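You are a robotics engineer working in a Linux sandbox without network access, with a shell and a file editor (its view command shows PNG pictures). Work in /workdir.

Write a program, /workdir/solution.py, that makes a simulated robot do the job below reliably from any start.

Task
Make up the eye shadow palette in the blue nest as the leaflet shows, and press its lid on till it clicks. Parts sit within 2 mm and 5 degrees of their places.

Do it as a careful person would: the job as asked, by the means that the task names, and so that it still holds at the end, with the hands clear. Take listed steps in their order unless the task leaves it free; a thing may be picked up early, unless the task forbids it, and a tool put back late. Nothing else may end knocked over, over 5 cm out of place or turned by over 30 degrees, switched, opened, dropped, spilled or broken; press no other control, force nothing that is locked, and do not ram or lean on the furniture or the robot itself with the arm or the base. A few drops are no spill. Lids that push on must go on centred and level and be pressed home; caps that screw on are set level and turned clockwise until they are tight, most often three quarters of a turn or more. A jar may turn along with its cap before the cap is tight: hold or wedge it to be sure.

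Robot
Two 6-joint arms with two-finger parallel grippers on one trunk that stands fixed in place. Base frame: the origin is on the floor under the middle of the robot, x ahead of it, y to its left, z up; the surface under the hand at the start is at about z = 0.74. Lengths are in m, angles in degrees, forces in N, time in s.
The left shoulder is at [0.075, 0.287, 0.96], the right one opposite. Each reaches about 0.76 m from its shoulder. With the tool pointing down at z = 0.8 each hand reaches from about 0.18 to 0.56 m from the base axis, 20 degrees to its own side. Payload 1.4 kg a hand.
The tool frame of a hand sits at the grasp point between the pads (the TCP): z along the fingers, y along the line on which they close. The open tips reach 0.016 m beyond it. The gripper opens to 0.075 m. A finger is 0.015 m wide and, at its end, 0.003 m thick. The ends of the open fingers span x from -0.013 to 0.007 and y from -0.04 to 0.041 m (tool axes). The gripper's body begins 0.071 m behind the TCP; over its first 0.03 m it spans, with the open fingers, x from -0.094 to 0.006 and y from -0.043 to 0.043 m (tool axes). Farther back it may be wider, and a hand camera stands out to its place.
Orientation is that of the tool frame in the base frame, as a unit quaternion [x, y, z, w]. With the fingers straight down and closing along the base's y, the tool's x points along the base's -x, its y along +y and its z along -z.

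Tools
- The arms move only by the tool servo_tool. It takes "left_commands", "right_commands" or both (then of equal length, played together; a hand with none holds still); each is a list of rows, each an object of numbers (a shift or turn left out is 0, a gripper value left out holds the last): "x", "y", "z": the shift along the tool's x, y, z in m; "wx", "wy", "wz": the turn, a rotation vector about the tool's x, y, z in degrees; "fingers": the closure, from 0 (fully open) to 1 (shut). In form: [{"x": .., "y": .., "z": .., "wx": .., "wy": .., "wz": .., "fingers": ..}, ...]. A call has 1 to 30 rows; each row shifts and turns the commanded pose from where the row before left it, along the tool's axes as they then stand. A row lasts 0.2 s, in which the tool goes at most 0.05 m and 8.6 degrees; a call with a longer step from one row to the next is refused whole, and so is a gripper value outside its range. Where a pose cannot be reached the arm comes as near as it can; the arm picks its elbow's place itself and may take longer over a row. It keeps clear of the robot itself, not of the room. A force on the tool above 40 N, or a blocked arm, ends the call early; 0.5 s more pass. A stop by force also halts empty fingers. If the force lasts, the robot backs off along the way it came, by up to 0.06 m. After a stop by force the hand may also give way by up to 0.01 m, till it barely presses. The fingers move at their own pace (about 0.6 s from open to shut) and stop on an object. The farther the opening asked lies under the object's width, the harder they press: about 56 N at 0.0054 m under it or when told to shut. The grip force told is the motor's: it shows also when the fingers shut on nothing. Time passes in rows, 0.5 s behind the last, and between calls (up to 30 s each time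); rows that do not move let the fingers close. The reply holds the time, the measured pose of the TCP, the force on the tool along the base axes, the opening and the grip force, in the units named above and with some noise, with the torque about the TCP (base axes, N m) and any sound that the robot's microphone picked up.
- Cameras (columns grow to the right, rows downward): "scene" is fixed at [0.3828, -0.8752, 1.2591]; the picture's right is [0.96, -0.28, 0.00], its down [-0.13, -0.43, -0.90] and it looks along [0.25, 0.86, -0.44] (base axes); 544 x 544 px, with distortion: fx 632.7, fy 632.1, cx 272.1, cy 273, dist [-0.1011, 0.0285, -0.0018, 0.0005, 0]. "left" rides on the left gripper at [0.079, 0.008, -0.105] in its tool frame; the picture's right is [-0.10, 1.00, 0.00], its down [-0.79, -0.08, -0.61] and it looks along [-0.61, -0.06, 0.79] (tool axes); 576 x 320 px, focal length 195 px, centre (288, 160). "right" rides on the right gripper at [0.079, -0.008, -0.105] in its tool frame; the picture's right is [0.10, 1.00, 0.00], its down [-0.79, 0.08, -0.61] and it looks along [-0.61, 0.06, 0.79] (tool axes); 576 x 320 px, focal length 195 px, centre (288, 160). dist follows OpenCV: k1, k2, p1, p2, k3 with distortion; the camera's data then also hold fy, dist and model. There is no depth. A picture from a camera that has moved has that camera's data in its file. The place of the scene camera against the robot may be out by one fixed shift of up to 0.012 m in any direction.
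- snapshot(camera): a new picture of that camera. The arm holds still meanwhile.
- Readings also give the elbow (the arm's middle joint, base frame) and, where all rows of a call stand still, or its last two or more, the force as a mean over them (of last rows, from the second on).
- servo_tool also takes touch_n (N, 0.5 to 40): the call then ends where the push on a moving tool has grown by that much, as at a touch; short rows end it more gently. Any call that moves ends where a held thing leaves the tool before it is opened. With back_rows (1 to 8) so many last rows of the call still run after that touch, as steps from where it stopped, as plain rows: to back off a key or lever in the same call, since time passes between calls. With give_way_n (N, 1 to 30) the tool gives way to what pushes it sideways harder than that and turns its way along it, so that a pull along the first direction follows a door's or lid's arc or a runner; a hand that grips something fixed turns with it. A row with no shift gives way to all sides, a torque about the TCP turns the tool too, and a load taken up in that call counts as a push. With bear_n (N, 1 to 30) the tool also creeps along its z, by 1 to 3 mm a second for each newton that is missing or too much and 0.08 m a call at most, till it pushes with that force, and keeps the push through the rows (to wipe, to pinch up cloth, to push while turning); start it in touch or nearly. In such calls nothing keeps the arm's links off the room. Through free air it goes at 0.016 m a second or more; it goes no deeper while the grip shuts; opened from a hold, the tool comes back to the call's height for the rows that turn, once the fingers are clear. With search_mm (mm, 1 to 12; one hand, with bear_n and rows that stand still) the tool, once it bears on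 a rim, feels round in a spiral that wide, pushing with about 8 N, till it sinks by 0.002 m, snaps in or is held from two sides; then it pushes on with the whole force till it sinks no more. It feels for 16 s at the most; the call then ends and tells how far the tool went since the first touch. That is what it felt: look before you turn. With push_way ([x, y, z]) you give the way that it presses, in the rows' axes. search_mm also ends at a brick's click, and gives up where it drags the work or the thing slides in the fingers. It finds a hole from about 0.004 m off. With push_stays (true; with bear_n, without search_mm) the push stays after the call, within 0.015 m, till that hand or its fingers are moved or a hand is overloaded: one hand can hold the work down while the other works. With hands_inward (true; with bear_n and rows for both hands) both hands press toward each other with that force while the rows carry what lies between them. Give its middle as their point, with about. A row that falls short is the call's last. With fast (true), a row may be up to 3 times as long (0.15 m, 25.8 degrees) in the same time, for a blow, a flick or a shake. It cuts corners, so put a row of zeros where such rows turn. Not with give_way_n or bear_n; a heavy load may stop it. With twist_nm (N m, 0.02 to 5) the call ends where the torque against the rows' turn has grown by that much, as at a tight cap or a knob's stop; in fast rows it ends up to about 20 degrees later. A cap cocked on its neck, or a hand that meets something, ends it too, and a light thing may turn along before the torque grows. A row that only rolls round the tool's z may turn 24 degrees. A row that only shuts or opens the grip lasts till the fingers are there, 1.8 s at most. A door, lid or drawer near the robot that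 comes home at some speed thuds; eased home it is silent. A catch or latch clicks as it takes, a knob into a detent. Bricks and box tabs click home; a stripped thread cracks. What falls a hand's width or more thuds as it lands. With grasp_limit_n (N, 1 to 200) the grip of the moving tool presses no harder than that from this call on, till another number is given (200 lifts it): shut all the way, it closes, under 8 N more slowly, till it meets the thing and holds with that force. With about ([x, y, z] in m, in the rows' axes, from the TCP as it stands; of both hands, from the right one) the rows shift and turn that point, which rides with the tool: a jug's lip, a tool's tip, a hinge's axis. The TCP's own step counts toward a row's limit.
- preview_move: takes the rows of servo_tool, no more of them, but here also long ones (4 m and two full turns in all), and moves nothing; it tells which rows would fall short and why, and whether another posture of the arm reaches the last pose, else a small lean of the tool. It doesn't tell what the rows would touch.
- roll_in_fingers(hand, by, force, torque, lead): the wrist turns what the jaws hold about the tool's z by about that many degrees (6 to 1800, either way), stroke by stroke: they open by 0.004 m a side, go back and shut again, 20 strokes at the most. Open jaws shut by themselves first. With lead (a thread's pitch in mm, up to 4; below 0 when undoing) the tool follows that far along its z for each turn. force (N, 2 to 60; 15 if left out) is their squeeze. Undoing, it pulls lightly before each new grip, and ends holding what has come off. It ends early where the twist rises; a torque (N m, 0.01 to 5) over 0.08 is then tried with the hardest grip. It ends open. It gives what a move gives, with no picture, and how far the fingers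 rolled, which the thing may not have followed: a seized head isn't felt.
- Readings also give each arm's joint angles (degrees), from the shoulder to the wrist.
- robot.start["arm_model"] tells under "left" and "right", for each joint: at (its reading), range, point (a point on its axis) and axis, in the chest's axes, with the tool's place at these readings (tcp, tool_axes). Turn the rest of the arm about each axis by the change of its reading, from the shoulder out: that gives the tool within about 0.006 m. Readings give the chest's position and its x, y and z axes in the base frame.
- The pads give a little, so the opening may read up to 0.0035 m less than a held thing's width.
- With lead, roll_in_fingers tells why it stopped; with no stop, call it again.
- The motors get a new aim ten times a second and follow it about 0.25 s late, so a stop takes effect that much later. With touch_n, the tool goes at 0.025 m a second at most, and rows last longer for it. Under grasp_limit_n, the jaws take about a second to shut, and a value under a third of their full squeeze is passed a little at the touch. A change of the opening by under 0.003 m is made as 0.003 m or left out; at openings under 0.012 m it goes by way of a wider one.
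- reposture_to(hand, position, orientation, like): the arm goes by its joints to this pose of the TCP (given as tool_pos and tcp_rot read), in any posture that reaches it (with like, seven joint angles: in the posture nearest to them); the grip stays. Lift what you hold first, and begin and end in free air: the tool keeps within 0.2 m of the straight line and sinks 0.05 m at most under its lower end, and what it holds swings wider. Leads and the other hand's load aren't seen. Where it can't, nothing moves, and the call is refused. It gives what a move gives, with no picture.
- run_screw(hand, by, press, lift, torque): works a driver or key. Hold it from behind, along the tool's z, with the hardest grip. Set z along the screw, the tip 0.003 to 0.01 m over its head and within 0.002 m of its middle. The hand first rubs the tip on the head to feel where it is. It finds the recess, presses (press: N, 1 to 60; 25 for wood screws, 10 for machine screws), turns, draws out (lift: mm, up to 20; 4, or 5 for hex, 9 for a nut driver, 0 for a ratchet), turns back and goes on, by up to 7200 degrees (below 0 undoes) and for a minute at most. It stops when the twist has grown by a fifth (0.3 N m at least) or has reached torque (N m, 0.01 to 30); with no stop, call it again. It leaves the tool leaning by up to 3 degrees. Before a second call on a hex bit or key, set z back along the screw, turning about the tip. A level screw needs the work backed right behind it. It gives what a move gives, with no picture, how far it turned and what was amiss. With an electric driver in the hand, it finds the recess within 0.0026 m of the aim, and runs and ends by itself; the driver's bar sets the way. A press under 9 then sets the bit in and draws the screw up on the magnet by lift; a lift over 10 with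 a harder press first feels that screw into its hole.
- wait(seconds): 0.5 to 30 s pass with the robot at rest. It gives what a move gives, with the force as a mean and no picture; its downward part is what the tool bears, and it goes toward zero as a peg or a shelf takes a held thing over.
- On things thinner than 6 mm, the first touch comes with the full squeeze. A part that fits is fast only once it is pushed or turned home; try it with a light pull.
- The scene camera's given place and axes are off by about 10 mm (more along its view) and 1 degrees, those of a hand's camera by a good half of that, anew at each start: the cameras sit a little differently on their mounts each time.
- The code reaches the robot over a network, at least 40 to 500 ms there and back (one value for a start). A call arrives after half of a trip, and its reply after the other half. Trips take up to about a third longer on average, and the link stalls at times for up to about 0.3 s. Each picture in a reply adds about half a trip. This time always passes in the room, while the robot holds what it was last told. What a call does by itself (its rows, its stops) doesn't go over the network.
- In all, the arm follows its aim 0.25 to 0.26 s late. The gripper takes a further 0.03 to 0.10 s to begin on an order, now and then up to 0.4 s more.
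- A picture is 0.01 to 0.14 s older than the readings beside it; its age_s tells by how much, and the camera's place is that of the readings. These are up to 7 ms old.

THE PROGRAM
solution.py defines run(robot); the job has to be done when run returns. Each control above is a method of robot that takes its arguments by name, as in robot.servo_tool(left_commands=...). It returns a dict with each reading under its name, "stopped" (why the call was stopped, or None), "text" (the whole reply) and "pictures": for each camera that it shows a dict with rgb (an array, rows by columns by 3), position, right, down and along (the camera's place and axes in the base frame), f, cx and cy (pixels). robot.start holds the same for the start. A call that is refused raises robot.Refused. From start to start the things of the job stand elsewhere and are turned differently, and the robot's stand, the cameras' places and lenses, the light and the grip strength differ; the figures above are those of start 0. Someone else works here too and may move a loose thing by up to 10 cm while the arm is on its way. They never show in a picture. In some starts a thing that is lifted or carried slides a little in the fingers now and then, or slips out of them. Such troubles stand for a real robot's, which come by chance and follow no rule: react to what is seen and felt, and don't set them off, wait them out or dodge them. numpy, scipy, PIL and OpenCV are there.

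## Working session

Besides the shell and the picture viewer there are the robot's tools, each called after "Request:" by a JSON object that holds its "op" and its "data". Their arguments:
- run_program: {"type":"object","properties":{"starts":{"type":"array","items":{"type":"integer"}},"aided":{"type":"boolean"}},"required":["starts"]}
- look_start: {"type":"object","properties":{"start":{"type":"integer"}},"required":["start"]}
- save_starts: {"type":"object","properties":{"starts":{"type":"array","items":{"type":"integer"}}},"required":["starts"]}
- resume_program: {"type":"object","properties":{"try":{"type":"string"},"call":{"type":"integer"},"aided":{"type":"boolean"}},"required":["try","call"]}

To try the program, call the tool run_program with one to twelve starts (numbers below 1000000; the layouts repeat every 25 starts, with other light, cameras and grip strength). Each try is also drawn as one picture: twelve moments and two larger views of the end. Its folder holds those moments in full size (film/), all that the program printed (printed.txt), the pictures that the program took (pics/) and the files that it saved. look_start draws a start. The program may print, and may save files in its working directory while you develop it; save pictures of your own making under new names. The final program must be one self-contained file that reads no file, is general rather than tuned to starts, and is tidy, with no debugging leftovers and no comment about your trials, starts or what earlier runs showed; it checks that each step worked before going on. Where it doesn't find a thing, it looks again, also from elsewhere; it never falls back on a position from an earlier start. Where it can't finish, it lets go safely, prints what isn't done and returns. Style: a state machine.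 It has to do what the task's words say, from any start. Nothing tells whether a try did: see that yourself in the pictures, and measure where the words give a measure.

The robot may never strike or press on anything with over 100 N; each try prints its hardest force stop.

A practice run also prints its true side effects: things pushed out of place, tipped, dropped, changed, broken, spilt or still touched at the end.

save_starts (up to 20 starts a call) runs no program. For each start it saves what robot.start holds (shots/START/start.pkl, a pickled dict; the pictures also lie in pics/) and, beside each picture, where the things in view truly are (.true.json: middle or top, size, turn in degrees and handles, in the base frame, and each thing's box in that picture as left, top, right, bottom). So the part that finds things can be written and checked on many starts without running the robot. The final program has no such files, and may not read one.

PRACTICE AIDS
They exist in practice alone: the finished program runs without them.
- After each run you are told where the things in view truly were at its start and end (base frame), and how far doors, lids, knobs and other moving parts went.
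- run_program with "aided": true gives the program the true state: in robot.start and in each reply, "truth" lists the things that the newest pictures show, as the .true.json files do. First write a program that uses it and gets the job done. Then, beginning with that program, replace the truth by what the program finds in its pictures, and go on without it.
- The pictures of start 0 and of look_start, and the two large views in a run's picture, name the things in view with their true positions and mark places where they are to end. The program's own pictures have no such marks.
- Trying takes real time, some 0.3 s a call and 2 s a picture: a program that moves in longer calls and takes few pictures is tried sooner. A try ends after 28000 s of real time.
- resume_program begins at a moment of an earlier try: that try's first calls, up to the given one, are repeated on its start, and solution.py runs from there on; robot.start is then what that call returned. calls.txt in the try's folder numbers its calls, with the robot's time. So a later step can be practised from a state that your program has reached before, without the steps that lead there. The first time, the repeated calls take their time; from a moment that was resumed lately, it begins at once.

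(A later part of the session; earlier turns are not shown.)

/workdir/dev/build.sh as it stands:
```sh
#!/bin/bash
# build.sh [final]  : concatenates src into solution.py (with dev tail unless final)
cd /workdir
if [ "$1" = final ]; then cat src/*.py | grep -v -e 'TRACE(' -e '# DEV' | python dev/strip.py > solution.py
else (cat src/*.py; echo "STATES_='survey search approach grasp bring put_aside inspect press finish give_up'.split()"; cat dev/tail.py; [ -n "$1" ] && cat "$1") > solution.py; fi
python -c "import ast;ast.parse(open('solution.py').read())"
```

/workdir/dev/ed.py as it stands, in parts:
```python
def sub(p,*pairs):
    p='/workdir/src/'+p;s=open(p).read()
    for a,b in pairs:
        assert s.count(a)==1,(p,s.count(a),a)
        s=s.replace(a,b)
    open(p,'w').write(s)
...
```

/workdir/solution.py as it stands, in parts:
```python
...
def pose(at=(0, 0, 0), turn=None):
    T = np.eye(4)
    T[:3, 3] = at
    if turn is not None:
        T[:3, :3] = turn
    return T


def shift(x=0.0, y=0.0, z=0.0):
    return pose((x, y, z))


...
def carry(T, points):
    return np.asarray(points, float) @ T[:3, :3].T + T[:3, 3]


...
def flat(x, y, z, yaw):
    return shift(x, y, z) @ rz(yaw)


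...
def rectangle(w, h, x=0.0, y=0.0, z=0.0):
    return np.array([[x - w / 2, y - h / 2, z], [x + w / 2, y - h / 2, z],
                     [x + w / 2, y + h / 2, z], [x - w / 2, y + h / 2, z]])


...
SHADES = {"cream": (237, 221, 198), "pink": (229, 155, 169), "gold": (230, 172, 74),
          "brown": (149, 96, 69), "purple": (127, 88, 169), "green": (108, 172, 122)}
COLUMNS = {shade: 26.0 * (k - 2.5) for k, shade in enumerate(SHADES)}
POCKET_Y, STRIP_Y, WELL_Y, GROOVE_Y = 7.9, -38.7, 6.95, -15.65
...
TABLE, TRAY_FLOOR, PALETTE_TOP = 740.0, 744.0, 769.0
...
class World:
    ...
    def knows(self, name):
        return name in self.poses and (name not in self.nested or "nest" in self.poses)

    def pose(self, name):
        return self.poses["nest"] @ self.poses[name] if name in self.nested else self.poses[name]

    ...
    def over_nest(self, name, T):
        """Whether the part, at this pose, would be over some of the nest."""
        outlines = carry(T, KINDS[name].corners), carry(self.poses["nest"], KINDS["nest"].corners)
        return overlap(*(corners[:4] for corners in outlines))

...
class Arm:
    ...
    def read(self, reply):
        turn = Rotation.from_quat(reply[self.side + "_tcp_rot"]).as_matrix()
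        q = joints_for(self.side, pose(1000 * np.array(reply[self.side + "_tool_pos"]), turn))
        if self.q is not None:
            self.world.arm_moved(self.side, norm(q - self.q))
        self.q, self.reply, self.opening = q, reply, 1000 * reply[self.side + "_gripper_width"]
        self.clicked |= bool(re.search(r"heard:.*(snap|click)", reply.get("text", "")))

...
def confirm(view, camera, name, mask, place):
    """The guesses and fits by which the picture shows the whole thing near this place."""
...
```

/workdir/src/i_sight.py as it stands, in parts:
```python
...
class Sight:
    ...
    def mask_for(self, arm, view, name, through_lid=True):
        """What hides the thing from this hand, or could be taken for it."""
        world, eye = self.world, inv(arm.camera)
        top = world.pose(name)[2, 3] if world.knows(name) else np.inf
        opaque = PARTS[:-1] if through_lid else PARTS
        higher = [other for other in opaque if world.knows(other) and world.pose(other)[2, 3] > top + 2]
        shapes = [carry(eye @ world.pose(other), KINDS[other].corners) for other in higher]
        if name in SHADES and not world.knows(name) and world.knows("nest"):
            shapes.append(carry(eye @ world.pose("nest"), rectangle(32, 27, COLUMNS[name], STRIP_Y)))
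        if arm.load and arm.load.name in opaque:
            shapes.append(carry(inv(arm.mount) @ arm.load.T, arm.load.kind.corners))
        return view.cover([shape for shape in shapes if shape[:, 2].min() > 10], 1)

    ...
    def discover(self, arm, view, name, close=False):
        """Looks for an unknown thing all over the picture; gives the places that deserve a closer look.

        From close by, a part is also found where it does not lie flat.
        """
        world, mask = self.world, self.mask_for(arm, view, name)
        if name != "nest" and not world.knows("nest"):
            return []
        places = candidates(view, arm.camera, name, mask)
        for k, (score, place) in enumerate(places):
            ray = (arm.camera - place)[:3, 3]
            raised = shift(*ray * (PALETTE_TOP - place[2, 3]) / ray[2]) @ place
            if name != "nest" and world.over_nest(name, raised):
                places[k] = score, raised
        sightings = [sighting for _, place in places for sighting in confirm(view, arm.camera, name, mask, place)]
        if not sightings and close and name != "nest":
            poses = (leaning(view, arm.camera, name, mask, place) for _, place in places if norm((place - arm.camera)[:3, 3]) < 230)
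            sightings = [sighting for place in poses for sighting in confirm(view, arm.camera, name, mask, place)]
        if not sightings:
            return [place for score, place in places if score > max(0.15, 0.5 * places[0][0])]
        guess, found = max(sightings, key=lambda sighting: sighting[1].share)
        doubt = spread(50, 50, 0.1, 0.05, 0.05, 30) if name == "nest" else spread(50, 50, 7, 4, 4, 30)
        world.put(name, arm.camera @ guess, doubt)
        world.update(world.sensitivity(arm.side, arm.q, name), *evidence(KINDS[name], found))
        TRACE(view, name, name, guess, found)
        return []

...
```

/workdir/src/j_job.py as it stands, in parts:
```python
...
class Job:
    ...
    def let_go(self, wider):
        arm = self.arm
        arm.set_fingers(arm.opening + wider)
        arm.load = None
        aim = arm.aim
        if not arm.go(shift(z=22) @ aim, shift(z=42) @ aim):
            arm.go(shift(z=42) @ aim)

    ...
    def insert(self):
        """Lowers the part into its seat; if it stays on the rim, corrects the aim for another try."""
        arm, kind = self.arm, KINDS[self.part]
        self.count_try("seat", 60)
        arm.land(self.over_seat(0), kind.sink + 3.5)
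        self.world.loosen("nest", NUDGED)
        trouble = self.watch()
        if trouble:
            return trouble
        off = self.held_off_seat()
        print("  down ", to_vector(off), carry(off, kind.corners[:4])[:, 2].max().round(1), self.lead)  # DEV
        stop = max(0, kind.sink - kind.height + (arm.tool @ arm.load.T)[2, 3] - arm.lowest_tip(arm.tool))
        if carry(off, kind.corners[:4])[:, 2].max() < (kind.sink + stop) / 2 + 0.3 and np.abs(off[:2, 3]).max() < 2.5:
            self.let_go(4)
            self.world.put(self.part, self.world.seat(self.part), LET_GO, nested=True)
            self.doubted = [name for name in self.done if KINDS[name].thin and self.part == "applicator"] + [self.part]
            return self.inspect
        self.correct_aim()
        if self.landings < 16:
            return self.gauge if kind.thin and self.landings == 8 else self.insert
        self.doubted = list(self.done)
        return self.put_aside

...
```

```bash
cd /workdir; cat dev/ed.py; python - <<'E'
exec(open('/workdir/dev/ed.py').read())
sub('i_sight.py',
("""        if name in SHADES and not world.knows(name) and world.knows("nest"):
            shapes.append(carry(eye @ world.pose("nest"), rectangle(32, 27, COLUMNS[name], STRIP_Y)))
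""","""        if name in SHADES and world.knows("nest"):
            shapes.append(carry(eye @ world.pose("nest"), rectangle(44, 32, COLUMNS[name], STRIP_Y)))
"""),
("""        From close by, a part is also found where it does not lie flat.
""","""        From close by, a part is also found where it lies on the nest or does not lie flat.
"""),
("""        for k, (score, place) in enumerate(places):
            ray = (arm.camera - place)[:3, 3]
            raised = shift(*ray * (PALETTE_TOP - place[2, 3]) / ray[2]) @ place
            if name != "nest" and world.over_nest(name, raised):
                places[k] = score, raised
        sightings = [sighting for _, place in places for sighting in confirm(view, arm.camera, name, mask, place)]
""","""        sightings = []
        for k, (score, place) in enumerate(places):
            ray = (arm.camera - place)[:3, 3]
            raised = shift(*ray * (PALETTE_TOP - place[2, 3]) / ray[2]) @ place
            on_nest = name != "nest" and world.over_nest(name, raised)
            places[k] = score, raised if on_nest else place
            if close or not on_nest:
                sightings += confirm(view, arm.camera, name, mask, places[k][1])
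"""))
sub('j_job.py',
("            self.let_go(4)\n","            self.let_go(4 if kind.thin else 16)\n"))
E
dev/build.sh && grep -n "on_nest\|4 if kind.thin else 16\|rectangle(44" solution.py
```

```text
def sub(p,*pairs):
    p='/workdir/src/'+p;s=open(p).read()
    for a,b in pairs:
        assert s.count(a)==1,(p,s.count(a),a)
        s=s.replace(a,b)
    open(p,'w').write(s)
def between(p,a,b,new):
    p='/workdir/src/'+p;s=open(p).read()
    i=s.index(a);j=s.index(b,i) if b else len(s)
    open(p,'w').write(s[:i]+new+s[j:])
1052:            shapes.append(carry(eye @ world.pose("nest"), rectangle(44, 32, COLUMNS[name], STRIP_Y)))
1118:            on_nest = name != "nest" and world.over_nest(name, raised)
1119:            places[k] = score, raised if on_nest else place
1120:            if close or not on_nest:
1505:            self.let_go(4 if kind.thin else 16)
```

Request:
{"op": "run_program", "data": {"starts": [25,26,27,29,30,31,33,34,49,41], "aided": true}}

```text
start 25: the program ran to its end; ended at 739 s after 413 calls; force stops 0; side effects: none; picture: runs/038_start25/film.png
truly, at the start (base frame, m): palette nest middle [0.453, 0.017, 0.748], turned 25.0 degrees; palette case middle [0.41, 0.376, 0.757], turned -88.0 degrees; palette insert middle [0.498, 0.379, 0.757], turned -88.0 degrees; eye shadow pan middle [0.64, -0.218, 0.756], turned -92.0 degrees; eye shadow pan middle [0.638, -0.286, 0.756], turned -92.0 degrees; eye shadow pan middle [0.636, -0.354, 0.756], turned -92.0 degrees; eye shadow pan middle [0.56, -0.216, 0.756], turned -92.0 degrees; eye shadow pan middle [0.558, -0.284, 0.756], turned -92.0 degrees; eye shadow pan middle [0.556, -0.352, 0.756], turned -92.0 degrees; shadow applicator middle [0.473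, -0.281, 0.756], turned -92.0 degrees; palette lid middle [0.586, 0.383, 0.757], turned -88.0 degrees; yellow t-shirt middle [0.31, -0.586, 0.775], its own corners (two of the hem, then the upper outer ends) [[0.305, -0.667, 0.742], [0.287, -0.591, 0.741], [0.408, -0.57, 0.741], [0.237, -0.647, 0.743]], the middle of its top edge [0.362, -0.494, 0.742], 17% lying open; first palette tray middle [0.498, 0.379, 0.75], turned -88.0 degrees; second palette tray middle [0.553, -0.284, 0.746], turned -92.0 degrees
truly, at the end (base frame, m): palette nest middle [0.453, 0.017, 0.748], turned 25.0 degrees; palette case middle [0.45, 0.024, 0.757], turned -155.0 degrees; palette insert middle [0.449, 0.024, 0.761], turned 25.0 degrees; eye shadow pan middle [0.458, 0.036, 0.765], turned 25.0 degrees; eye shadow pan middle [0.387, 0.002, 0.765], turned 25.0 degrees; eye shadow pan middle [0.505, 0.058, 0.765], turned 25.0 degrees; eye shadow pan middle [0.411, 0.014, 0.765], turned -155.0 degrees; eye shadow pan middle [0.482, 0.047, 0.765], turned -155.0 degrees; eye shadow pan middle [0.434, 0.025, 0.765], turned -155.0 degrees; shadow applicator middle [0.457, 0.011, 0.765], turned -155.0 degrees; palette lid middle [0.45, 0.024, 0.767], turned 25.0 degrees; yellow t-shirt middle [0.31, -0.586, 0.775], its own corners (two of the hem, then the upper outer ends) [[0.305, -0.667, 0.742], [0.287, -0.591, 0.741], [0.408, -0.57, 0.741], [0.237, -0.647, 0.743]], the middle of its top edge [0.362, -0.494, 0.742], 17% lying open; first palette tray middle [0.498, 0.379, 0.75], turned -88.0 degrees; second palette tray middle [0.553, -0.284, 0.746], turned -92.0 degrees

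start 26: the program ran to its end; ended at 695 s after 343 calls; force stops 0; side effects: none; picture: runs/038_start26/film.png
truly, at the start (base frame, m): palette nest middle [0.409, -0.007, 0.748], turned -50.0 degrees; palette case middle [0.467, 0.409, 0.757], turned -106.0 degrees; palette insert middle [0.552, 0.385, 0.757], turned -106.0 degrees; eye shadow pan middle [0.619, -0.257, 0.756], turned -106.0 degrees; eye shadow pan middle [0.6, -0.322, 0.756], turned -106.0 degrees; eye shadow pan middle [0.581, -0.388, 0.756], turned -106.0 degrees; eye shadow pan middle [0.542, -0.235, 0.756], turned -106.0 degrees; eye shadow pan middle [0.523, -0.301, 0.756], turned -106.0 degrees; eye shadow pan middle [0.505, -0.366, 0.756], turned -106.0 degrees; shadow applicator middle [0.441, -0.277, 0.756], turned -106.0 degrees; palette lid middle [0.636, 0.36, 0.757], turned -106.0 degrees; yellow t-shirt middle [0.31, -0.686, 0.775], its own corners (two of the hem, then the upper outer ends) [[0.305, -0.767, 0.742], [0.287, -0.691, 0.741], [0.408, -0.67, 0.741], [0.237, -0.747, 0.743]], the middle of its top edge [0.362, -0.594, 0.742], 17% lying open; gift box middle [0.19, 0.74, 0.885], turned 0.0 degrees; gift box lid middle [0.19, 0.817, 0.977], turned to 110.0 degrees (shut 0.0, open 115.0); small parcel middle [0.4, 0.8, 0.9], turned 0.0 degrees; second palette tray middle [0.518, -0.299, 0.746], turned -106.0 degrees
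truly, at the end (base frame, m): palette nest middle [0.409, -0.007, 0.748], turned -50.0 degrees; palette case middle [0.415, -0.002, 0.757], turned 130.0 degrees; palette insert middle [0.415, -0.002, 0.761], turned -50.0 degrees; eye shadow pan middle [0.428, -0.008, 0.766], turned -50.0 degrees; eye shadow pan middle [0.379, 0.052, 0.766], turned -50.0 degrees; eye shadow pan middle [0.462, -0.047, 0.766], turned -50.0 degrees; eye shadow pan middle [0.395, 0.032, 0.766], turned 130.0 degrees; eye shadow pan middle [0.445, -0.027, 0.766], turned 130.0 degrees; eye shadow pan middle [0.412, 0.012, 0.766], turned 130.0 degrees; shadow applicator middle [0.403, -0.012, 0.765], turned 130.0 degrees; palette lid middle [0.415, -0.002, 0.767], turned 130.0 degrees; second palette tray middle [0.518, -0.299, 0.746], turned -106.0 degrees; first palette tray middle [0.552, 0.385, 0.75], turned -106.0 degrees; yellow t-shirt middle [0.31, -0.686, 0.775], its own corners (two of the hem, then the upper outer ends) [[0.305, -0.767, 0.742], [0.287, -0.691, 0.741], [0.408, -0.67, 0.741], [0.237, -0.747, 0.743]], the middle of its top edge [0.362, -0.594, 0.742], 17% lying open; gift box middle [0.19, 0.74, 0.885], turned 0.0 degrees; small parcel middle [0.4, 0.8, 0.9], turned 0.0 degrees
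truly, parts that move: gift box lid turns from 0 (shut) to 115 (open) degrees: 110 at the start, 110 to 110 on the way, 110 at the end

start 27: the program ran to its end; ended at 628 s after 349 calls; force stops 0; side effects: none; picture: runs/038_start27/film.png
truly, at the start (base frame, m): palette nest middle [0.397, 0.038, 0.748], turned -102.0 degrees; palette case middle [0.46, 0.411, 0.757], turned -109.0 degrees; palette insert middle [0.544, 0.382, 0.757], turned -109.0 degrees; eye shadow pan middle [0.61, -0.244, 0.756], turned -89.0 degrees; eye shadow pan middle [0.611, -0.312, 0.756], turned -89.0 degrees; eye shadow pan middle [0.613, -0.38, 0.756], turned -89.0 degrees; eye shadow pan middle [0.53, -0.245, 0.756], turned -89.0 degrees; eye shadow pan middle [0.531, -0.313, 0.756], turned -89.0 degrees; eye shadow pan middle [0.533, -0.381, 0.756], turned -89.0 degrees; shadow applicator middle [0.446, -0.315, 0.756], turned -89.0 degrees; palette lid middle [0.627, 0.353, 0.757], turned -109.0 degrees; yellow t-shirt middle [0.31, -0.686, 0.775], its own corners (two of the hem, then the upper outer ends) [[0.305, -0.767, 0.742], [0.287, -0.691, 0.741], [0.408, -0.67, 0.741], [0.237, -0.747, 0.743]], the middle of its top edge [0.362, -0.594, 0.742], 17% lying open; second palette tray middle [0.526, -0.313, 0.746], turned -89.0 degrees; first palette tray middle [0.544, 0.382, 0.75], turned -109.0 degrees
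truly, at the end (base frame, m): palette nest middle [0.397, 0.038, 0.748], turned -102.0 degrees; palette case middle [0.405, 0.037, 0.757], turned 78.0 degrees; palette insert middle [0.405, 0.037, 0.761], turned -102.0 degrees; eye shadow pan middle [0.409, 0.023, 0.765], turned -101.0 degrees; eye shadow pan middle [0.425, 0.099, 0.765], turned -102.0 degrees; eye shadow pan middle [0.398, -0.028, 0.765], turned -102.0 degrees; eye shadow pan middle [0.42, 0.074, 0.765], turned -102.0 degrees; eye shadow pan middle [0.404, -0.003, 0.765], turned -102.0 degrees; eye shadow pan middle [0.414, 0.048, 0.765], turned -102.0 degrees; shadow applicator middle [0.389, 0.041, 0.765], turned -102.0 degrees; palette lid middle [0.405, 0.037, 0.767], turned -102.0 degrees; first palette tray middle [0.544, 0.382, 0.75], turned -109.0 degrees; second palette tray middle [0.527, -0.313, 0.746], turned -89.0 degrees; yellow t-shirt middle [0.31, -0.686, 0.775], its own corners (two of the hem, then the upper outer ends) [[0.305, -0.767, 0.742], [0.287, -0.691, 0.741], [0.408, -0.67, 0.741], [0.237, -0.747, 0.743]], the middle of its top edge [0.362, -0.594, 0.742], 17% lying open; gift box middle [0.19, 0.74, 0.885], turned 0.0 degrees; small parcel middle [0.4, 0.8, 0.9], turned 0.0 degrees

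start 29: the program ran to its end; ended at 615 s after 333 calls; force stops 0; side effects: none; picture: runs/038_start29/film.png
truly, at the start (base frame, m): palette nest middle [0.384, -0.093, 0.748], turned -175.0 degrees; palette case middle [0.455, 0.262, 0.757], turned -75.0 degrees; palette insert middle [0.54, 0.284, 0.757], turned -75.0 degrees; eye shadow pan middle [0.607, -0.286, 0.756], turned -80.0 degrees; eye shadow pan middle [0.619, -0.353, 0.756], turned -80.0 degrees; eye shadow pan middle [0.631, -0.42, 0.756], turned -80.0 degrees; eye shadow pan middle [0.529, -0.3, 0.756], turned -80.0 degrees; eye shadow pan middle [0.54, -0.367, 0.756], turned -80.0 degrees; eye shadow pan middle [0.552, -0.434, 0.756], turned -80.0 degrees; shadow applicator middle [0.456, -0.381, 0.756], turned -80.0 degrees; palette lid middle [0.625, 0.307, 0.757], turned -75.0 degrees; yellow t-shirt middle [0.31, -0.736, 0.775], its own corners (two of the hem, then the upper outer ends) [[0.305, -0.817, 0.742], [0.287, -0.741, 0.741], [0.408, -0.72, 0.741], [0.237, -0.797, 0.743]], the middle of its top edge [0.362, -0.644, 0.742], 17% lying open; second palette tray middle [0.535, -0.368, 0.746], turned -80.0 degrees; first palette tray middle [0.54, 0.284, 0.75], turned -75.0 degrees
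truly, at the end (base frame, m): palette nest middle [0.384, -0.093, 0.748], turned -175.0 degrees; palette case middle [0.385, -0.1, 0.757], turned 4.0 degrees; palette insert middle [0.385, -0.1, 0.761], turned -176.0 degrees; eye shadow pan middle [0.372, -0.109, 0.765], turned 4.0 degrees; eye shadow pan middle [0.45, -0.102, 0.765], turned 5.0 degrees; eye shadow pan middle [0.32, -0.112, 0.765], turned 4.0 degrees; eye shadow pan middle [0.424, -0.104, 0.765], turned -175.0 degrees; eye shadow pan middle [0.347, -0.11, 0.765], turned -176.0 degrees; eye shadow pan middle [0.398, -0.106, 0.765], turned 5.0 degrees; shadow applicator middle [0.383, -0.085, 0.765], turned 4.0 degrees; palette lid middle [0.385, -0.1, 0.767], turned 5.0 degrees; second palette tray middle [0.535, -0.368, 0.746], turned -80.0 degrees; gift box middle [0.19, 0.69, 0.885], turned 0.0 degrees; first palette tray middle [0.54, 0.284, 0.75], turned -75.0 degrees; small parcel middle [0.4, 0.75, 0.9], turned 0.0 degrees; gift box lid middle [0.19, 0.767, 0.977], turned to 110.0 degrees (shut 0.0, open 115.0)
truly, parts that move: gift box lid turns from 0 (shut) to 115 (open) degrees: 110 at the start, 110 to 110 on the way, 110 at the end

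start 30: the program ran to its end; ended at 732 s after 383 calls; force stops 0; side effects: none; picture: runs/038_start30/film.png
truly, at the start (base frame, m): palette nest middle [0.417, 0.009, 0.748], turned 28.0 degrees; palette case middle [0.431, 0.296, 0.757], turned -93.0 degrees; palette insert middle [0.518, 0.291, 0.757], turned -93.0 degrees; eye shadow pan middle [0.614, -0.319, 0.756], turned -108.0 degrees; eye shadow pan middle [0.594, -0.384, 0.756], turned -108.0 degrees; eye shadow pan middle [0.573, -0.449, 0.756], turned -108.0 degrees; eye shadow pan middle [0.538, -0.295, 0.756], turned -108.0 degrees; eye shadow pan middle [0.517, -0.36, 0.756], turned -108.0 degrees; eye shadow pan middle [0.497, -0.425, 0.756], turned -108.0 degrees; shadow applicator middle [0.436, -0.334, 0.756], turned -108.0 degrees; palette lid middle [0.606, 0.286, 0.757], turned -93.0 degrees; yellow t-shirt middle [0.31, -0.686, 0.775], its own corners (two of the hem, then the upper outer ends) [[0.305, -0.767, 0.742], [0.287, -0.691, 0.741], [0.408, -0.67, 0.741], [0.237, -0.747, 0.743]], the middle of its top edge [0.362, -0.594, 0.742], 17% lying open; first palette tray middle [0.518, 0.291, 0.75], turned -93.0 degrees; second palette tray middle [0.513, -0.358, 0.746], turned -108.0 degrees
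truly, at the end (base frame, m): palette nest middle [0.417, 0.009, 0.748], turned 28.0 degrees; palette case middle [0.413, 0.016, 0.757], turned -152.0 degrees; palette insert middle [0.413, 0.017, 0.761], turned 28.0 degrees; eye shadow pan middle [0.422, 0.029, 0.765], turned 28.0 degrees; eye shadow pan middle [0.353, -0.008, 0.765], turned 28.0 degrees; eye shadow pan middle [0.468, 0.053, 0.765], turned 28.0 degrees; eye shadow pan middle [0.376, 0.005, 0.766], turned -152.0 degrees; eye shadow pan middle [0.444, 0.042, 0.766], turned -152.0 degrees; eye shadow pan middle [0.399, 0.017, 0.765], turned -152.0 degrees; shadow applicator middle [0.42, 0.004, 0.766], turned -152.0 degrees; palette lid middle [0.413, 0.016, 0.767], turned 28.0 degrees; second palette tray middle [0.513, -0.358, 0.746], turned -108.0 degrees; first palette tray middle [0.519, 0.291, 0.75], turned -93.0 degrees; yellow t-shirt middle [0.31, -0.686, 0.775], its own corners (two of the hem, then the upper outer ends) [[0.305, -0.767, 0.742], [0.287, -0.691, 0.741], [0.408, -0.67, 0.741], [0.237, -0.747, 0.743]], the middle of its top edge [0.362, -0.594, 0.742], 17% lying open; small parcel middle [0.4, 0.8, 0.9], turned 0.0 degrees

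start 31: the program ran to its end; ended at 795 s after 430 calls; force stops 0; side effects: none; picture: runs/038_start31/film.png
truly, at the start (base frame, m): palette nest middle [0.432, -0.075, 0.748], turned -37.0 degrees; palette case middle [0.485, 0.386, 0.757], turned -106.0 degrees; palette insert middle [0.569, 0.362, 0.757], turned -106.0 degrees; eye shadow pan middle [0.633, -0.311, 0.756], turned -91.0 degrees; eye shadow pan middle [0.631, -0.379, 0.756], turned -91.0 degrees; eye shadow pan middle [0.629, -0.447, 0.756], turned -91.0 degrees; eye shadow pan middle [0.553, -0.309, 0.756], turned -91.0 degrees; eye shadow pan middle [0.551, -0.377, 0.756], turned -91.0 degrees; eye shadow pan middle [0.549, -0.445, 0.756], turned -91.0 degrees; shadow applicator middle [0.466, -0.375, 0.756], turned -91.0 degrees; palette lid middle [0.653, 0.337, 0.757], turned -106.0 degrees; yellow t-shirt middle [0.31, -0.686, 0.775], its own corners (two of the hem, then the upper outer ends) [[0.305, -0.767, 0.742], [0.287, -0.691, 0.741], [0.408, -0.67, 0.741], [0.237, -0.747, 0.743]], the middle of its top edge [0.362, -0.594, 0.742], 17% lying open; gift box middle [0.19, 0.74, 0.885], turned 0.0 degrees; second palette tray middle [0.546, -0.377, 0.746], turned -91.0 degrees; first palette tray middle [0.569, 0.362, 0.75], turned -106.0 degrees; small parcel middle [0.4, 0.8, 0.9], turned 0.0 degrees
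truly, at the end (base frame, m): palette nest middle [0.432, -0.074, 0.748], turned -37.0 degrees; palette case middle [0.438, -0.068, 0.757], turned 143.0 degrees; palette insert middle [0.438, -0.068, 0.761], turned -37.0 degrees; eye shadow pan middle [0.452, -0.07, 0.765], turned -37.0 degrees; eye shadow pan middle [0.39, -0.023, 0.765], turned -37.0 degrees; eye shadow pan middle [0.494, -0.101, 0.765], turned -37.0 degrees; eye shadow pan middle [0.411, -0.038, 0.765], turned 143.0 degrees; eye shadow pan middle [0.473, -0.086, 0.765], turned 143.0 degrees; eye shadow pan middle [0.431, -0.054, 0.765], turned -37.0 degrees; shadow applicator middle [0.429, -0.081, 0.765], turned 143.0 degrees; palette lid middle [0.438, -0.068, 0.767], turned 143.0 degrees; second palette tray middle [0.546, -0.377, 0.746], turned -91.0 degrees; first palette tray middle [0.569, 0.361, 0.75], turned -106.0 degrees; yellow t-shirt middle [0.31, -0.686, 0.775], its own corners (two of the hem, then the upper outer ends) [[0.305, -0.767, 0.742], [0.287, -0.691, 0.741], [0.408, -0.67, 0.741], [0.237, -0.747, 0.743]], the middle of its top edge [0.362, -0.594, 0.742], 17% lying open; gift box middle [0.19, 0.74, 0.885], turned 0.0 degrees; small parcel middle [0.4, 0.8, 0.9], turned 0.0 degrees
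truly, parts that move: gift box lid turns from 0 (shut) to 115 (open) degrees: 110 at the start, 110 to 110 on the way, 110 at the end

start 33: the program ran to its end; ended at 218 s after 107 calls; force stops 0; side effects: none; picture: runs/038_start33/film.png
truly, at the start (base frame, m): palette nest middle [0.448, 0.094, 0.748], turned 156.0 degrees; palette case middle [0.466, 0.357, 0.757], turned -83.0 degrees; palette insert middle [0.553, 0.367, 0.757], turned -83.0 degrees; eye shadow pan middle [0.611, -0.235, 0.756], turned -86.0 degrees; eye shadow pan middle [0.616, -0.303, 0.756], turned -86.0 degrees; eye shadow pan middle [0.62, -0.37, 0.756], turned -86.0 degrees; eye shadow pan middle [0.531, -0.24, 0.756], turned -86.0 degrees; eye shadow pan middle [0.536, -0.308, 0.756], turned -86.0 degrees; eye shadow pan middle [0.54, -0.376, 0.756], turned -86.0 degrees; shadow applicator middle [0.451, -0.313, 0.756], turned -86.0 degrees; palette lid middle [0.641, 0.377, 0.757], turned -83.0 degrees; yellow t-shirt middle [0.31, -0.686, 0.775], its own corners (two of the hem, then the upper outer ends) [[0.305, -0.767, 0.742], [0.287, -0.691, 0.741], [0.408, -0.67, 0.741], [0.237, -0.747, 0.743]], the middle of its top edge [0.362, -0.594, 0.742], 17% lying open; gift box middle [0.19, 0.74, 0.885], turned 0.0 degrees; gift box lid middle [0.19, 0.817, 0.977], turned to 110.0 degrees (shut 0.0, open 115.0); small parcel middle [0.4, 0.8, 0.9], turned 0.0 degrees; second palette tray middle [0.531, -0.308, 0.746], turned -86.0 degrees
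truly, at the end (base frame, m): palette nest middle [0.448, 0.094, 0.748], turned 156.0 degrees; palette case middle [0.444, 0.086, 0.757], turned 156.0 degrees; palette insert middle [0.444, 0.086, 0.761], turned 156.0 degrees; eye shadow pan middle [0.611, -0.235, 0.756], turned -86.0 degrees; eye shadow pan middle [0.616, -0.303, 0.756], turned -86.0 degrees; eye shadow pan middle [0.62, -0.37, 0.756], turned -86.0 degrees; eye shadow pan middle [0.531, -0.24, 0.756], turned -86.0 degrees; eye shadow pan middle [0.536, -0.308, 0.756], turned -86.0 degrees; eye shadow pan middle [0.54, -0.376, 0.756], turned -86.0 degrees; shadow applicator middle [0.451, -0.313, 0.756], turned -86.0 degrees; palette lid middle [0.641, 0.377, 0.757], turned -83.0 degrees; first palette tray middle [0.553, 0.367, 0.75], turned -83.0 degrees; second palette tray middle [0.531, -0.308, 0.746], turned -86.0 degrees; yellow t-shirt middle [0.31, -0.686, 0.775], its own corners (two of the hem, then the upper outer ends) [[0.305, -0.767, 0.742], [0.287, -0.691, 0.741], [0.408, -0.67, 0.741], [0.237, -0.747, 0.743]], the middle of its top edge [0.362, -0.594, 0.742], 17% lying open; gift box middle [0.19, 0.74, 0.885], turned 0.0 degrees
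truly, parts that move: gift box lid turns from 0 (shut) to 115 (open) degrees: 110 at the start, 110 to 110 on the way, 110 at the end
Stopped: the cream is nowhere to be seen
Not done: cream, pink, gold, brown, purple, green, applicator, lid, pressing the lid on

start 34: the program ran to its end; ended at 726 s after 353 calls; force stops 0; side effects: none; picture: runs/038_start34/film.png
truly, at the start (base frame, m): palette nest middle [0.472, -0.095, 0.748], turned 131.0 degrees; palette case middle [0.407, 0.196, 0.757], turned -74.0 degrees; palette insert middle [0.492, 0.22, 0.757], turned -74.0 degrees; eye shadow pan middle [0.632, -0.296, 0.756], turned -93.0 degrees; eye shadow pan middle [0.628, -0.364, 0.756], turned -93.0 degrees; eye shadow pan middle [0.624, -0.432, 0.756], turned -93.0 degrees; eye shadow pan middle [0.552, -0.292, 0.756], turned -93.0 degrees; eye shadow pan middle [0.548, -0.36, 0.756], turned -93.0 degrees; eye shadow pan middle [0.544, -0.427, 0.756], turned -93.0 degrees; shadow applicator middle [0.463, -0.354, 0.756], turned -93.0 degrees; palette lid middle [0.577, 0.244, 0.757], turned -74.0 degrees; yellow t-shirt middle [0.31, -0.736, 0.775], its own corners (two of the hem, then the upper outer ends) [[0.305, -0.817, 0.742], [0.287, -0.741, 0.741], [0.408, -0.72, 0.741], [0.237, -0.797, 0.743]], the middle of its top edge [0.362, -0.644, 0.742], 17% lying open; first palette tray middle [0.492, 0.22, 0.75], turned -74.0 degrees; second palette tray middle [0.543, -0.359, 0.746], turned -93.0 degrees
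truly, at the end (base frame, m): palette nest middle [0.472, -0.096, 0.748], turned 131.0 degrees; palette case middle [0.466, -0.102, 0.757], turned -49.0 degrees; palette insert middle [0.466, -0.102, 0.761], turned 131.0 degrees; eye shadow pan middle [0.452, -0.097, 0.765], turned -49.0 degrees; eye shadow pan middle [0.504, -0.156, 0.765], turned -49.0 degrees; eye shadow pan middle [0.418, -0.057, 0.765], turned -50.0 degrees; eye shadow pan middle [0.487, -0.136, 0.765], turned 131.0 degrees; eye shadow pan middle [0.435, -0.078, 0.765], turned -49.0 degrees; eye shadow pan middle [0.469, -0.117, 0.765], turned -49.0 degrees; shadow applicator middle [0.477, -0.092, 0.765], turned -49.0 degrees; palette lid middle [0.466, -0.102, 0.767], turned -49.0 degrees; first palette tray middle [0.492, 0.22, 0.75], turned -74.0 degrees; second palette tray middle [0.543, -0.359, 0.746], turned -93.0 degrees; gift box middle [0.19, 0.69, 0.885], turned 0.0 degrees; small parcel middle [0.4, 0.75, 0.9], turned 0.0 degrees; yellow t-shirt middle [0.31, -0.736, 0.775], its own corners (two of the hem, then the upper outer ends) [[0.305, -0.817, 0.742], [0.287, -0.741, 0.741], [0.408, -0.72, 0.741], [0.237, -0.797, 0.743]], the middle of its top edge [0.362, -0.644, 0.742], 17% lying open
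truly, parts that move: gift box lid turns from 0 (shut) to 115 (open) degrees: 110 at the start, 110 to 110 on the way, 110 at the end
The case left the fingers.

start 49: the program ran to its end; ended at 701 s after 354 calls; force stops 0; side effects: none; picture: runs/038_start49/film.png
truly, at the start (base frame, m): palette nest middle [0.395, 0.053, 0.748], turned -24.0 degrees; palette case middle [0.48, 0.39, 0.757], turned -111.0 degrees; palette insert middle [0.563, 0.358, 0.757], turned -111.0 degrees; eye shadow pan middle [0.584, -0.229, 0.756], turned -96.0 degrees; eye shadow pan middle [0.577, -0.297, 0.756], turned -96.0 degrees; eye shadow pan middle [0.57, -0.364, 0.756], turned -96.0 degrees; eye shadow pan middle [0.505, -0.221, 0.756], turned -96.0 degrees; eye shadow pan middle [0.498, -0.289, 0.756], turned -96.0 degrees; eye shadow pan middle [0.491, -0.356, 0.756], turned -96.0 degrees; shadow applicator middle [0.413, -0.28, 0.756], turned -96.0 degrees; palette lid middle [0.645, 0.327, 0.757], turned -111.0 degrees; yellow t-shirt middle [0.31, -0.686, 0.775], its own corners (two of the hem, then the upper outer ends) [[0.305, -0.767, 0.742], [0.287, -0.691, 0.741], [0.408, -0.67, 0.741], [0.237, -0.747, 0.743]], the middle of its top edge [0.362, -0.594, 0.742], 17% lying open; second palette tray middle [0.493, -0.288, 0.746], turned -96.0 degrees; first palette tray middle [0.563, 0.358, 0.75], turned -111.0 degrees
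truly, at the end (base frame, m): palette nest middle [0.395, 0.053, 0.748], turned -24.0 degrees; palette case middle [0.399, 0.059, 0.757], turned 156.0 degrees; palette insert middle [0.399, 0.059, 0.761], turned -24.0 degrees; eye shadow pan middle [0.414, 0.059, 0.765], turned 156.0 degrees; eye shadow pan middle [0.343, 0.092, 0.765], turned 155.0 degrees; eye shadow pan middle [0.461, 0.038, 0.765], turned -24.0 degrees; eye shadow pan middle [0.367, 0.081, 0.765], turned 156.0 degrees; eye shadow pan middle [0.437, 0.049, 0.765], turned -24.0 degrees; eye shadow pan middle [0.39, 0.07, 0.765], turned -25.0 degrees; shadow applicator middle [0.394, 0.044, 0.765], turned 156.0 degrees; palette lid middle [0.399, 0.059, 0.767], turned 156.0 degrees; second palette tray middle [0.493, -0.288, 0.746], turned -96.0 degrees; first palette tray middle [0.563, 0.358, 0.75], turned -111.0 degrees; yellow t-shirt middle [0.31, -0.686, 0.775], its own corners (two of the hem, then the upper outer ends) [[0.305, -0.767, 0.742], [0.287, -0.691, 0.741], [0.408, -0.67, 0.741], [0.237, -0.747, 0.743]], the middle of its top edge [0.362, -0.594, 0.742], 17% lying open; gift box middle [0.19, 0.74, 0.885], turned 0.0 degrees; small parcel middle [0.4, 0.8, 0.9], turned 0.0 degrees

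start 41: the program ran to its end; ended at 925 s after 481 calls; force stops 1, the hardest at 40 N; side effects: none; picture: runs/038_start41/film.png
truly, at the start (base frame, m): palette nest middle [0.466, 0.016, 0.748], turned 46.0 degrees; palette case middle [0.48, 0.37, 0.757], turned -111.0 degrees; palette insert middle [0.562, 0.338, 0.757], turned -111.0 degrees; eye shadow pan middle [0.64, -0.313, 0.756], turned -95.0 degrees; eye shadow pan middle [0.634, -0.381, 0.756], turned -95.0 degrees; eye shadow pan middle [0.629, -0.449, 0.756], turned -95.0 degrees; eye shadow pan middle [0.56, -0.307, 0.756], turned -95.0 degrees; eye shadow pan middle [0.554, -0.375, 0.756], turned -95.0 degrees; eye shadow pan middle [0.549, -0.442, 0.756], turned -95.0 degrees; shadow applicator middle [0.47, -0.368, 0.756], turned -95.0 degrees; palette lid middle [0.644, 0.306, 0.757], turned -111.0 degrees; yellow t-shirt middle [0.31, -0.686, 0.775], its own corners (two of the hem, then the upper outer ends) [[0.305, -0.767, 0.742], [0.287, -0.691, 0.741], [0.408, -0.67, 0.741], [0.237, -0.747, 0.743]], the middle of its top edge [0.362, -0.594, 0.742], 17% lying open; second palette tray middle [0.549, -0.374, 0.746], turned -95.0 degrees; first palette tray middle [0.562, 0.338, 0.75], turned -111.0 degrees
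truly, at the end (base frame, m): palette nest middle [0.466, 0.016, 0.748], turned 46.0 degrees; palette case middle [0.46, 0.021, 0.757], turned -134.0 degrees; palette insert middle [0.46, 0.021, 0.761], turned 46.0 degrees; eye shadow pan middle [0.464, 0.035, 0.765], turned -134.0 degrees; eye shadow pan middle [0.409, -0.021, 0.765], turned -134.0 degrees; eye shadow pan middle [0.5, 0.073, 0.765], turned 46.0 degrees; eye shadow pan middle [0.427, -0.002, 0.765], turned -134.0 degrees; eye shadow pan middle [0.481, 0.054, 0.765], turned -134.0 degrees; eye shadow pan middle [0.445, 0.016, 0.765], turned 46.0 degrees; shadow applicator middle [0.47, 0.01, 0.765], turned -134.0 degrees; palette lid middle [0.46, 0.021, 0.767], turned -134.0 degrees; second palette tray middle [0.55, -0.374, 0.746], turned -95.0 degrees; first palette tray middle [0.562, 0.338, 0.75], turned -111.0 degrees; yellow t-shirt middle [0.31, -0.686, 0.775], its own corners (two of the hem, then the upper outer ends) [[0.305, -0.767, 0.742], [0.287, -0.691, 0.741], [0.408, -0.67, 0.741], [0.237, -0.747, 0.743]], the middle of its top edge [0.362, -0.594, 0.742], 17% lying open; gift box middle [0.19, 0.74, 0.885], turned 0.0 degrees; small parcel middle [0.4, 0.8, 0.9], turned 0.0 degrees
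```

```bash
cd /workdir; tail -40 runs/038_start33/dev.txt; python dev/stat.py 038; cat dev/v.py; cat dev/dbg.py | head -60
```

```text
[search applicator c6 p3]
[survey None c10 p5]
  plan left 0 True (0, 0, 0, 14) [446.   90.7]
[approach case c15 p7]
  hover [-0.3  0.4 -1.7] [-0.1  0.6 -0.6  0.4  0.1 -0. ]
  hover [-0.1 -1.1  0.8] [-0.1  0.5 -0.5  0.4  0.1 -0. ]
  off [-0.8  0.2 -1.  -0.2  0.   0. ]
[grasp case c22 p10]
  width 54.9 35.2
  rise [0.  0.8 0.6]
[bring case c27 p11]
  over  [0.5 4.2 0.8] [-0.1  0.5 -0.4  0.2  0.1  0. ]
  over  [-0.2  1.4 -0.8] [-0.2  0.6 -0.4  0.2 -0.1 -0.1]
  in hand [ 0.5 -0.1  1.2 -0.1  0.1 -0.1]
  down  [-0.1  0.2  0.3  0.3 -0.2  0. ] 0.8 [0. 0. 0.]
[inspect case c36 p14]
  lies  case [ 0.   0.1  1.5  0.7 -0.8 -0.2]
  lies  case [-0.3  0.3  0.4  1.1 -0.4 -0.1]
  lies  case [-0.3  0.3  0.4  1.1 -0.4 -0.1]
  plan left 0 True (180, 0, 0, 14) [442.2  91.3]
[approach insert c39 p16]
  hover [0.1 1.9 3. ] [-0.1  0.4 -0.6  0.2 -0.1 -0.3]
  hover [-0.4 -1.1 -3.5] [-0.2  0.6 -0.7  0.2 -0.1 -0.2]
  off [-0.8 -1.  -0.8  0.2  0.1 -0.1]
[grasp insert c46 p19]
  width 47.8 40.3
  rise [1.  1.2 0. ]
[bring insert c51 p20]
  over  [4.5 1.1 8.1] [-0.2  0.6 -0.6  0.2 -0.  -0.2]
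  over  [-0.7  0.1 -1.2] [-0.3  0.8 -0.6  0.2  0.1 -0.2]
  in hand [ 0.8 -0.1  0.5 -0.  -0.1 -0.1]
  down  [-0.2 -0.2  0.6 -0.3 -0.2 -0.1] 1.0 [0. 0. 0.]
[inspect insert c60 p23]
  lies  insert [ 0.4  0.9 -0.   0.1  0.1  0.1]
  lies  insert [ 0.4  0.9 -0.   0.1  0.1  0.1]
[search cream c61 p24]
Stopped: the cream is nowhere to be seen
[give_up cream c107 p45]
Not done: cream, pink, gold, brown, purple, green, applicator, lid, pressing the lid on
[finish cream c107 p45]
038_start25 None:S4 case: inse:S1o2 crea:o3d2 pink:o4g2d2 gold:o2g2d2 brow:o4d2 purp: gree:A2o14g3P1d3 appl:o2g2d2 lid:o5d4 None:
038_start26 None:S4 case: inse:S1o2 crea:o2 pink:d6 gold:d2 brow: purp:o2d2 gree: appl:S1 lid:A2o4g2P1d2 None:
038_start27 None:S4 case: inse: crea:S1o3g2d3 pink:o2d2 gold:o4g2 brow:o3g2d2 purp:S1d4 gree:o2 appl:S1o3 lid:o3d4 None:
038_start29 None:S4 case:o2d2 inse:S1 crea:o4 pink:o2 gold: brow:o4 purp:d2 gree: appl:S1 lid:o4g2d3 None:
038_start30 None:S4 case: inse:o2 crea:o3g2 pink:d7 gold:S1 brow:o3g2 purp:o2 gree:A2o5g2P1 appl:S1o2d2 lid:o3d5 None:
038_start31 None:S3 case:S1A3o4g2d2I2 inse:S1A2o2g2P1d2 crea:o3d2 pink:o2d2 gold:o2d2 brow:o4d2 purp:o2 gree:o5d3 appl:S1d2 lid:A2o4g2P1d4 None:
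      STOP 313 stopped in row 9 (right hand): the arm was blocked; the commanded 
038_start33 None:S2 case: inse:S1 crea:
      Stopped: the cream is nowhere to be seen
      Not done: cream, pink, gold, brown, purple, green, applicator, lid, pressing the lid on
038_start34 None:S3 case:S1A2o2g2 inse:S1A2o2g2P1 crea:o3 pink:d2 gold:d2 brow:o2 purp: gree:o2 appl:S1 lid:o2d2 None:
      STOP 38 stopped in row 9 (left hand): the held thing left the tool; the com
      The case left the fingers.
038_start41 None:S4 case:o2 inse:S1 crea:o2 pink:o2 gold:o6g2d9 brow:A2o3g2P1 purp:A2o2g2P1d2 gree:A2o7g3P1d3 appl:S1d2 lid:S1A2o2d11 None:
      STOP 260 stopped in row 1 (right hand): the force on the tool passed its li
038_start49 None:S2 case: inse:S1A2o3g2P1 crea:d3 pink:d2 gold:S1o3g2d2 brow:o3d2 purp:d2 gree:o3d2 appl:S1 lid:o5d2 None:
# v.py run pics(comma/range) [scale] [box] [cols] [gamma] : overlay of logged fits
from dbg import *
def getlog(run): return pickle.load(open(glob.glob(f'/workdir/runs/{run}*/log.pkl')[0],'rb'))
def mkview(e):
    v=View(dict(rgb=e['rgb'],f=194.7,cx=288,cy=160));v.hidden=e['hidden'];return v
if __name__=='__main__':
    L=getlog(sys.argv[1]);ks=[]
    for p in sys.argv[2].split(','):
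        a=list(map(int,p.split('-')));ks+=list(range(a[0],a[-1]+1))
    sc=int(sys.argv[3]) if len(sys.argv)>3 else 1
    box=tuple(map(int,sys.argv[4].split(','))) if len(sys.argv)>4 and sys.argv[4]!='-' else None
    ims=[]
    for k in ks:
        e=L[k];v=mkview(e);print(k,e['state'],e['side'],' '.join(f'{f[0]}:{f[4]:.2f}/{f[5]}' for f in e['fits'] if f[5] or f[0]=='held'))
        items=[(KINDS[f[1]].model,f[3],None) for f in e['fits'] if f[5] and not os.environ.get('RAW')]
        im=draw(v,items,sc,box,float(sys.argv[6]) if len(sys.argv)>6 else .8).copy();cv2.putText(im,str(k),(4,16),0,.6,(255,0,255),2);ims.append(im)
    sheet(ims,int(sys.argv[5]) if len(sys.argv)>5 else 3)
import sys,os,pickle,json,glob,time
import numpy as np, cv2
from PIL import Image
np.set_printoptions(precision=2,suppress=True,linewidth=170)
for _f in sorted(glob.glob('/workdir/src/*.py')): exec(compile(open(_f).read(),_f,'exec'),globals())
def load(path):
    d=json.load(open(path[:-4]+'.json'));d['rgb']=np.array(Image.open(path).convert('RGB'));return d
def campose(d):
    R=np.array([d['right'],d['down'],d['along']]).T;u,_,v=np.linalg.svd(R);return pose(np.array(d['position'])*1e3,u@v)
def draw(view,items,sc=3,box=None,gamma=.7):
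    "items: (model,T,mask)"
    im=cv2.resize((255*np.clip(view.rgb/255,0,1)**gamma).astype('u1'),None,fx=sc,fy=sc,interpolation=cv2.INTER_CUBIC)
    for model,T,mask in items:
        tr=Trace(view,model,T,view.hidden if mask is None else mask)
        if not len(tr.uv): continue
        o,h=tr.nearest(1.5)
        for p,a,b in zip(tr.uv,o,h):
            cv2.circle(im,tuple(int(round(v*16)) for v in (p+.5)*sc-.5),16,(0,255,0) if abs(a)<.8 and b>.5 else (255,0,0),-1,cv2.LINE_AA,4)
    if box is not None: x,y,w,h=box;im=im[y*sc:(y+h)*sc,x*sc:(x+w)*sc]
    return im
def sheet(ims,cols,out='/tmp/a.png'):
    w=max(i.shape[1] for i in ims);h=max(i.shape[0] for i in ims);W=np.zeros((h*((len(ims)+cols-1)//cols),w*cols,3),'u1')
    for k,i in enumerate(ims): W[(k//cols)*h:(k//cols)*h+i.shape[0],(k%cols)*w:(k%cols)*w+i.shape[1]]=i
    Image.fromarray(W).save(out)
def TRACE(*a): pass
```

```bash
cd /workdir/dev; RAW=1 python v.py 038_start33 2,3,4,24,25,26 1 - 2 1.0
```

```text
2 search nest left nest:0.93/469 case:0.80/64 insert:0.92/80
3 search applicator right 
4 search applicator right pink:1.00/18 gold:1.00/18 purple:1.00/18 applicator:0.99/52
24 search cream right pink:1.00/18 gold:1.00/18 purple:1.00/18 applicator:0.89/48
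25 search cream right pink:1.00/22 gold:1.00/19 purple:1.00/19
26 search cream right pink:1.00/7 gold:1.00/10 purple:1.00/10 applicator:0.78/31
```

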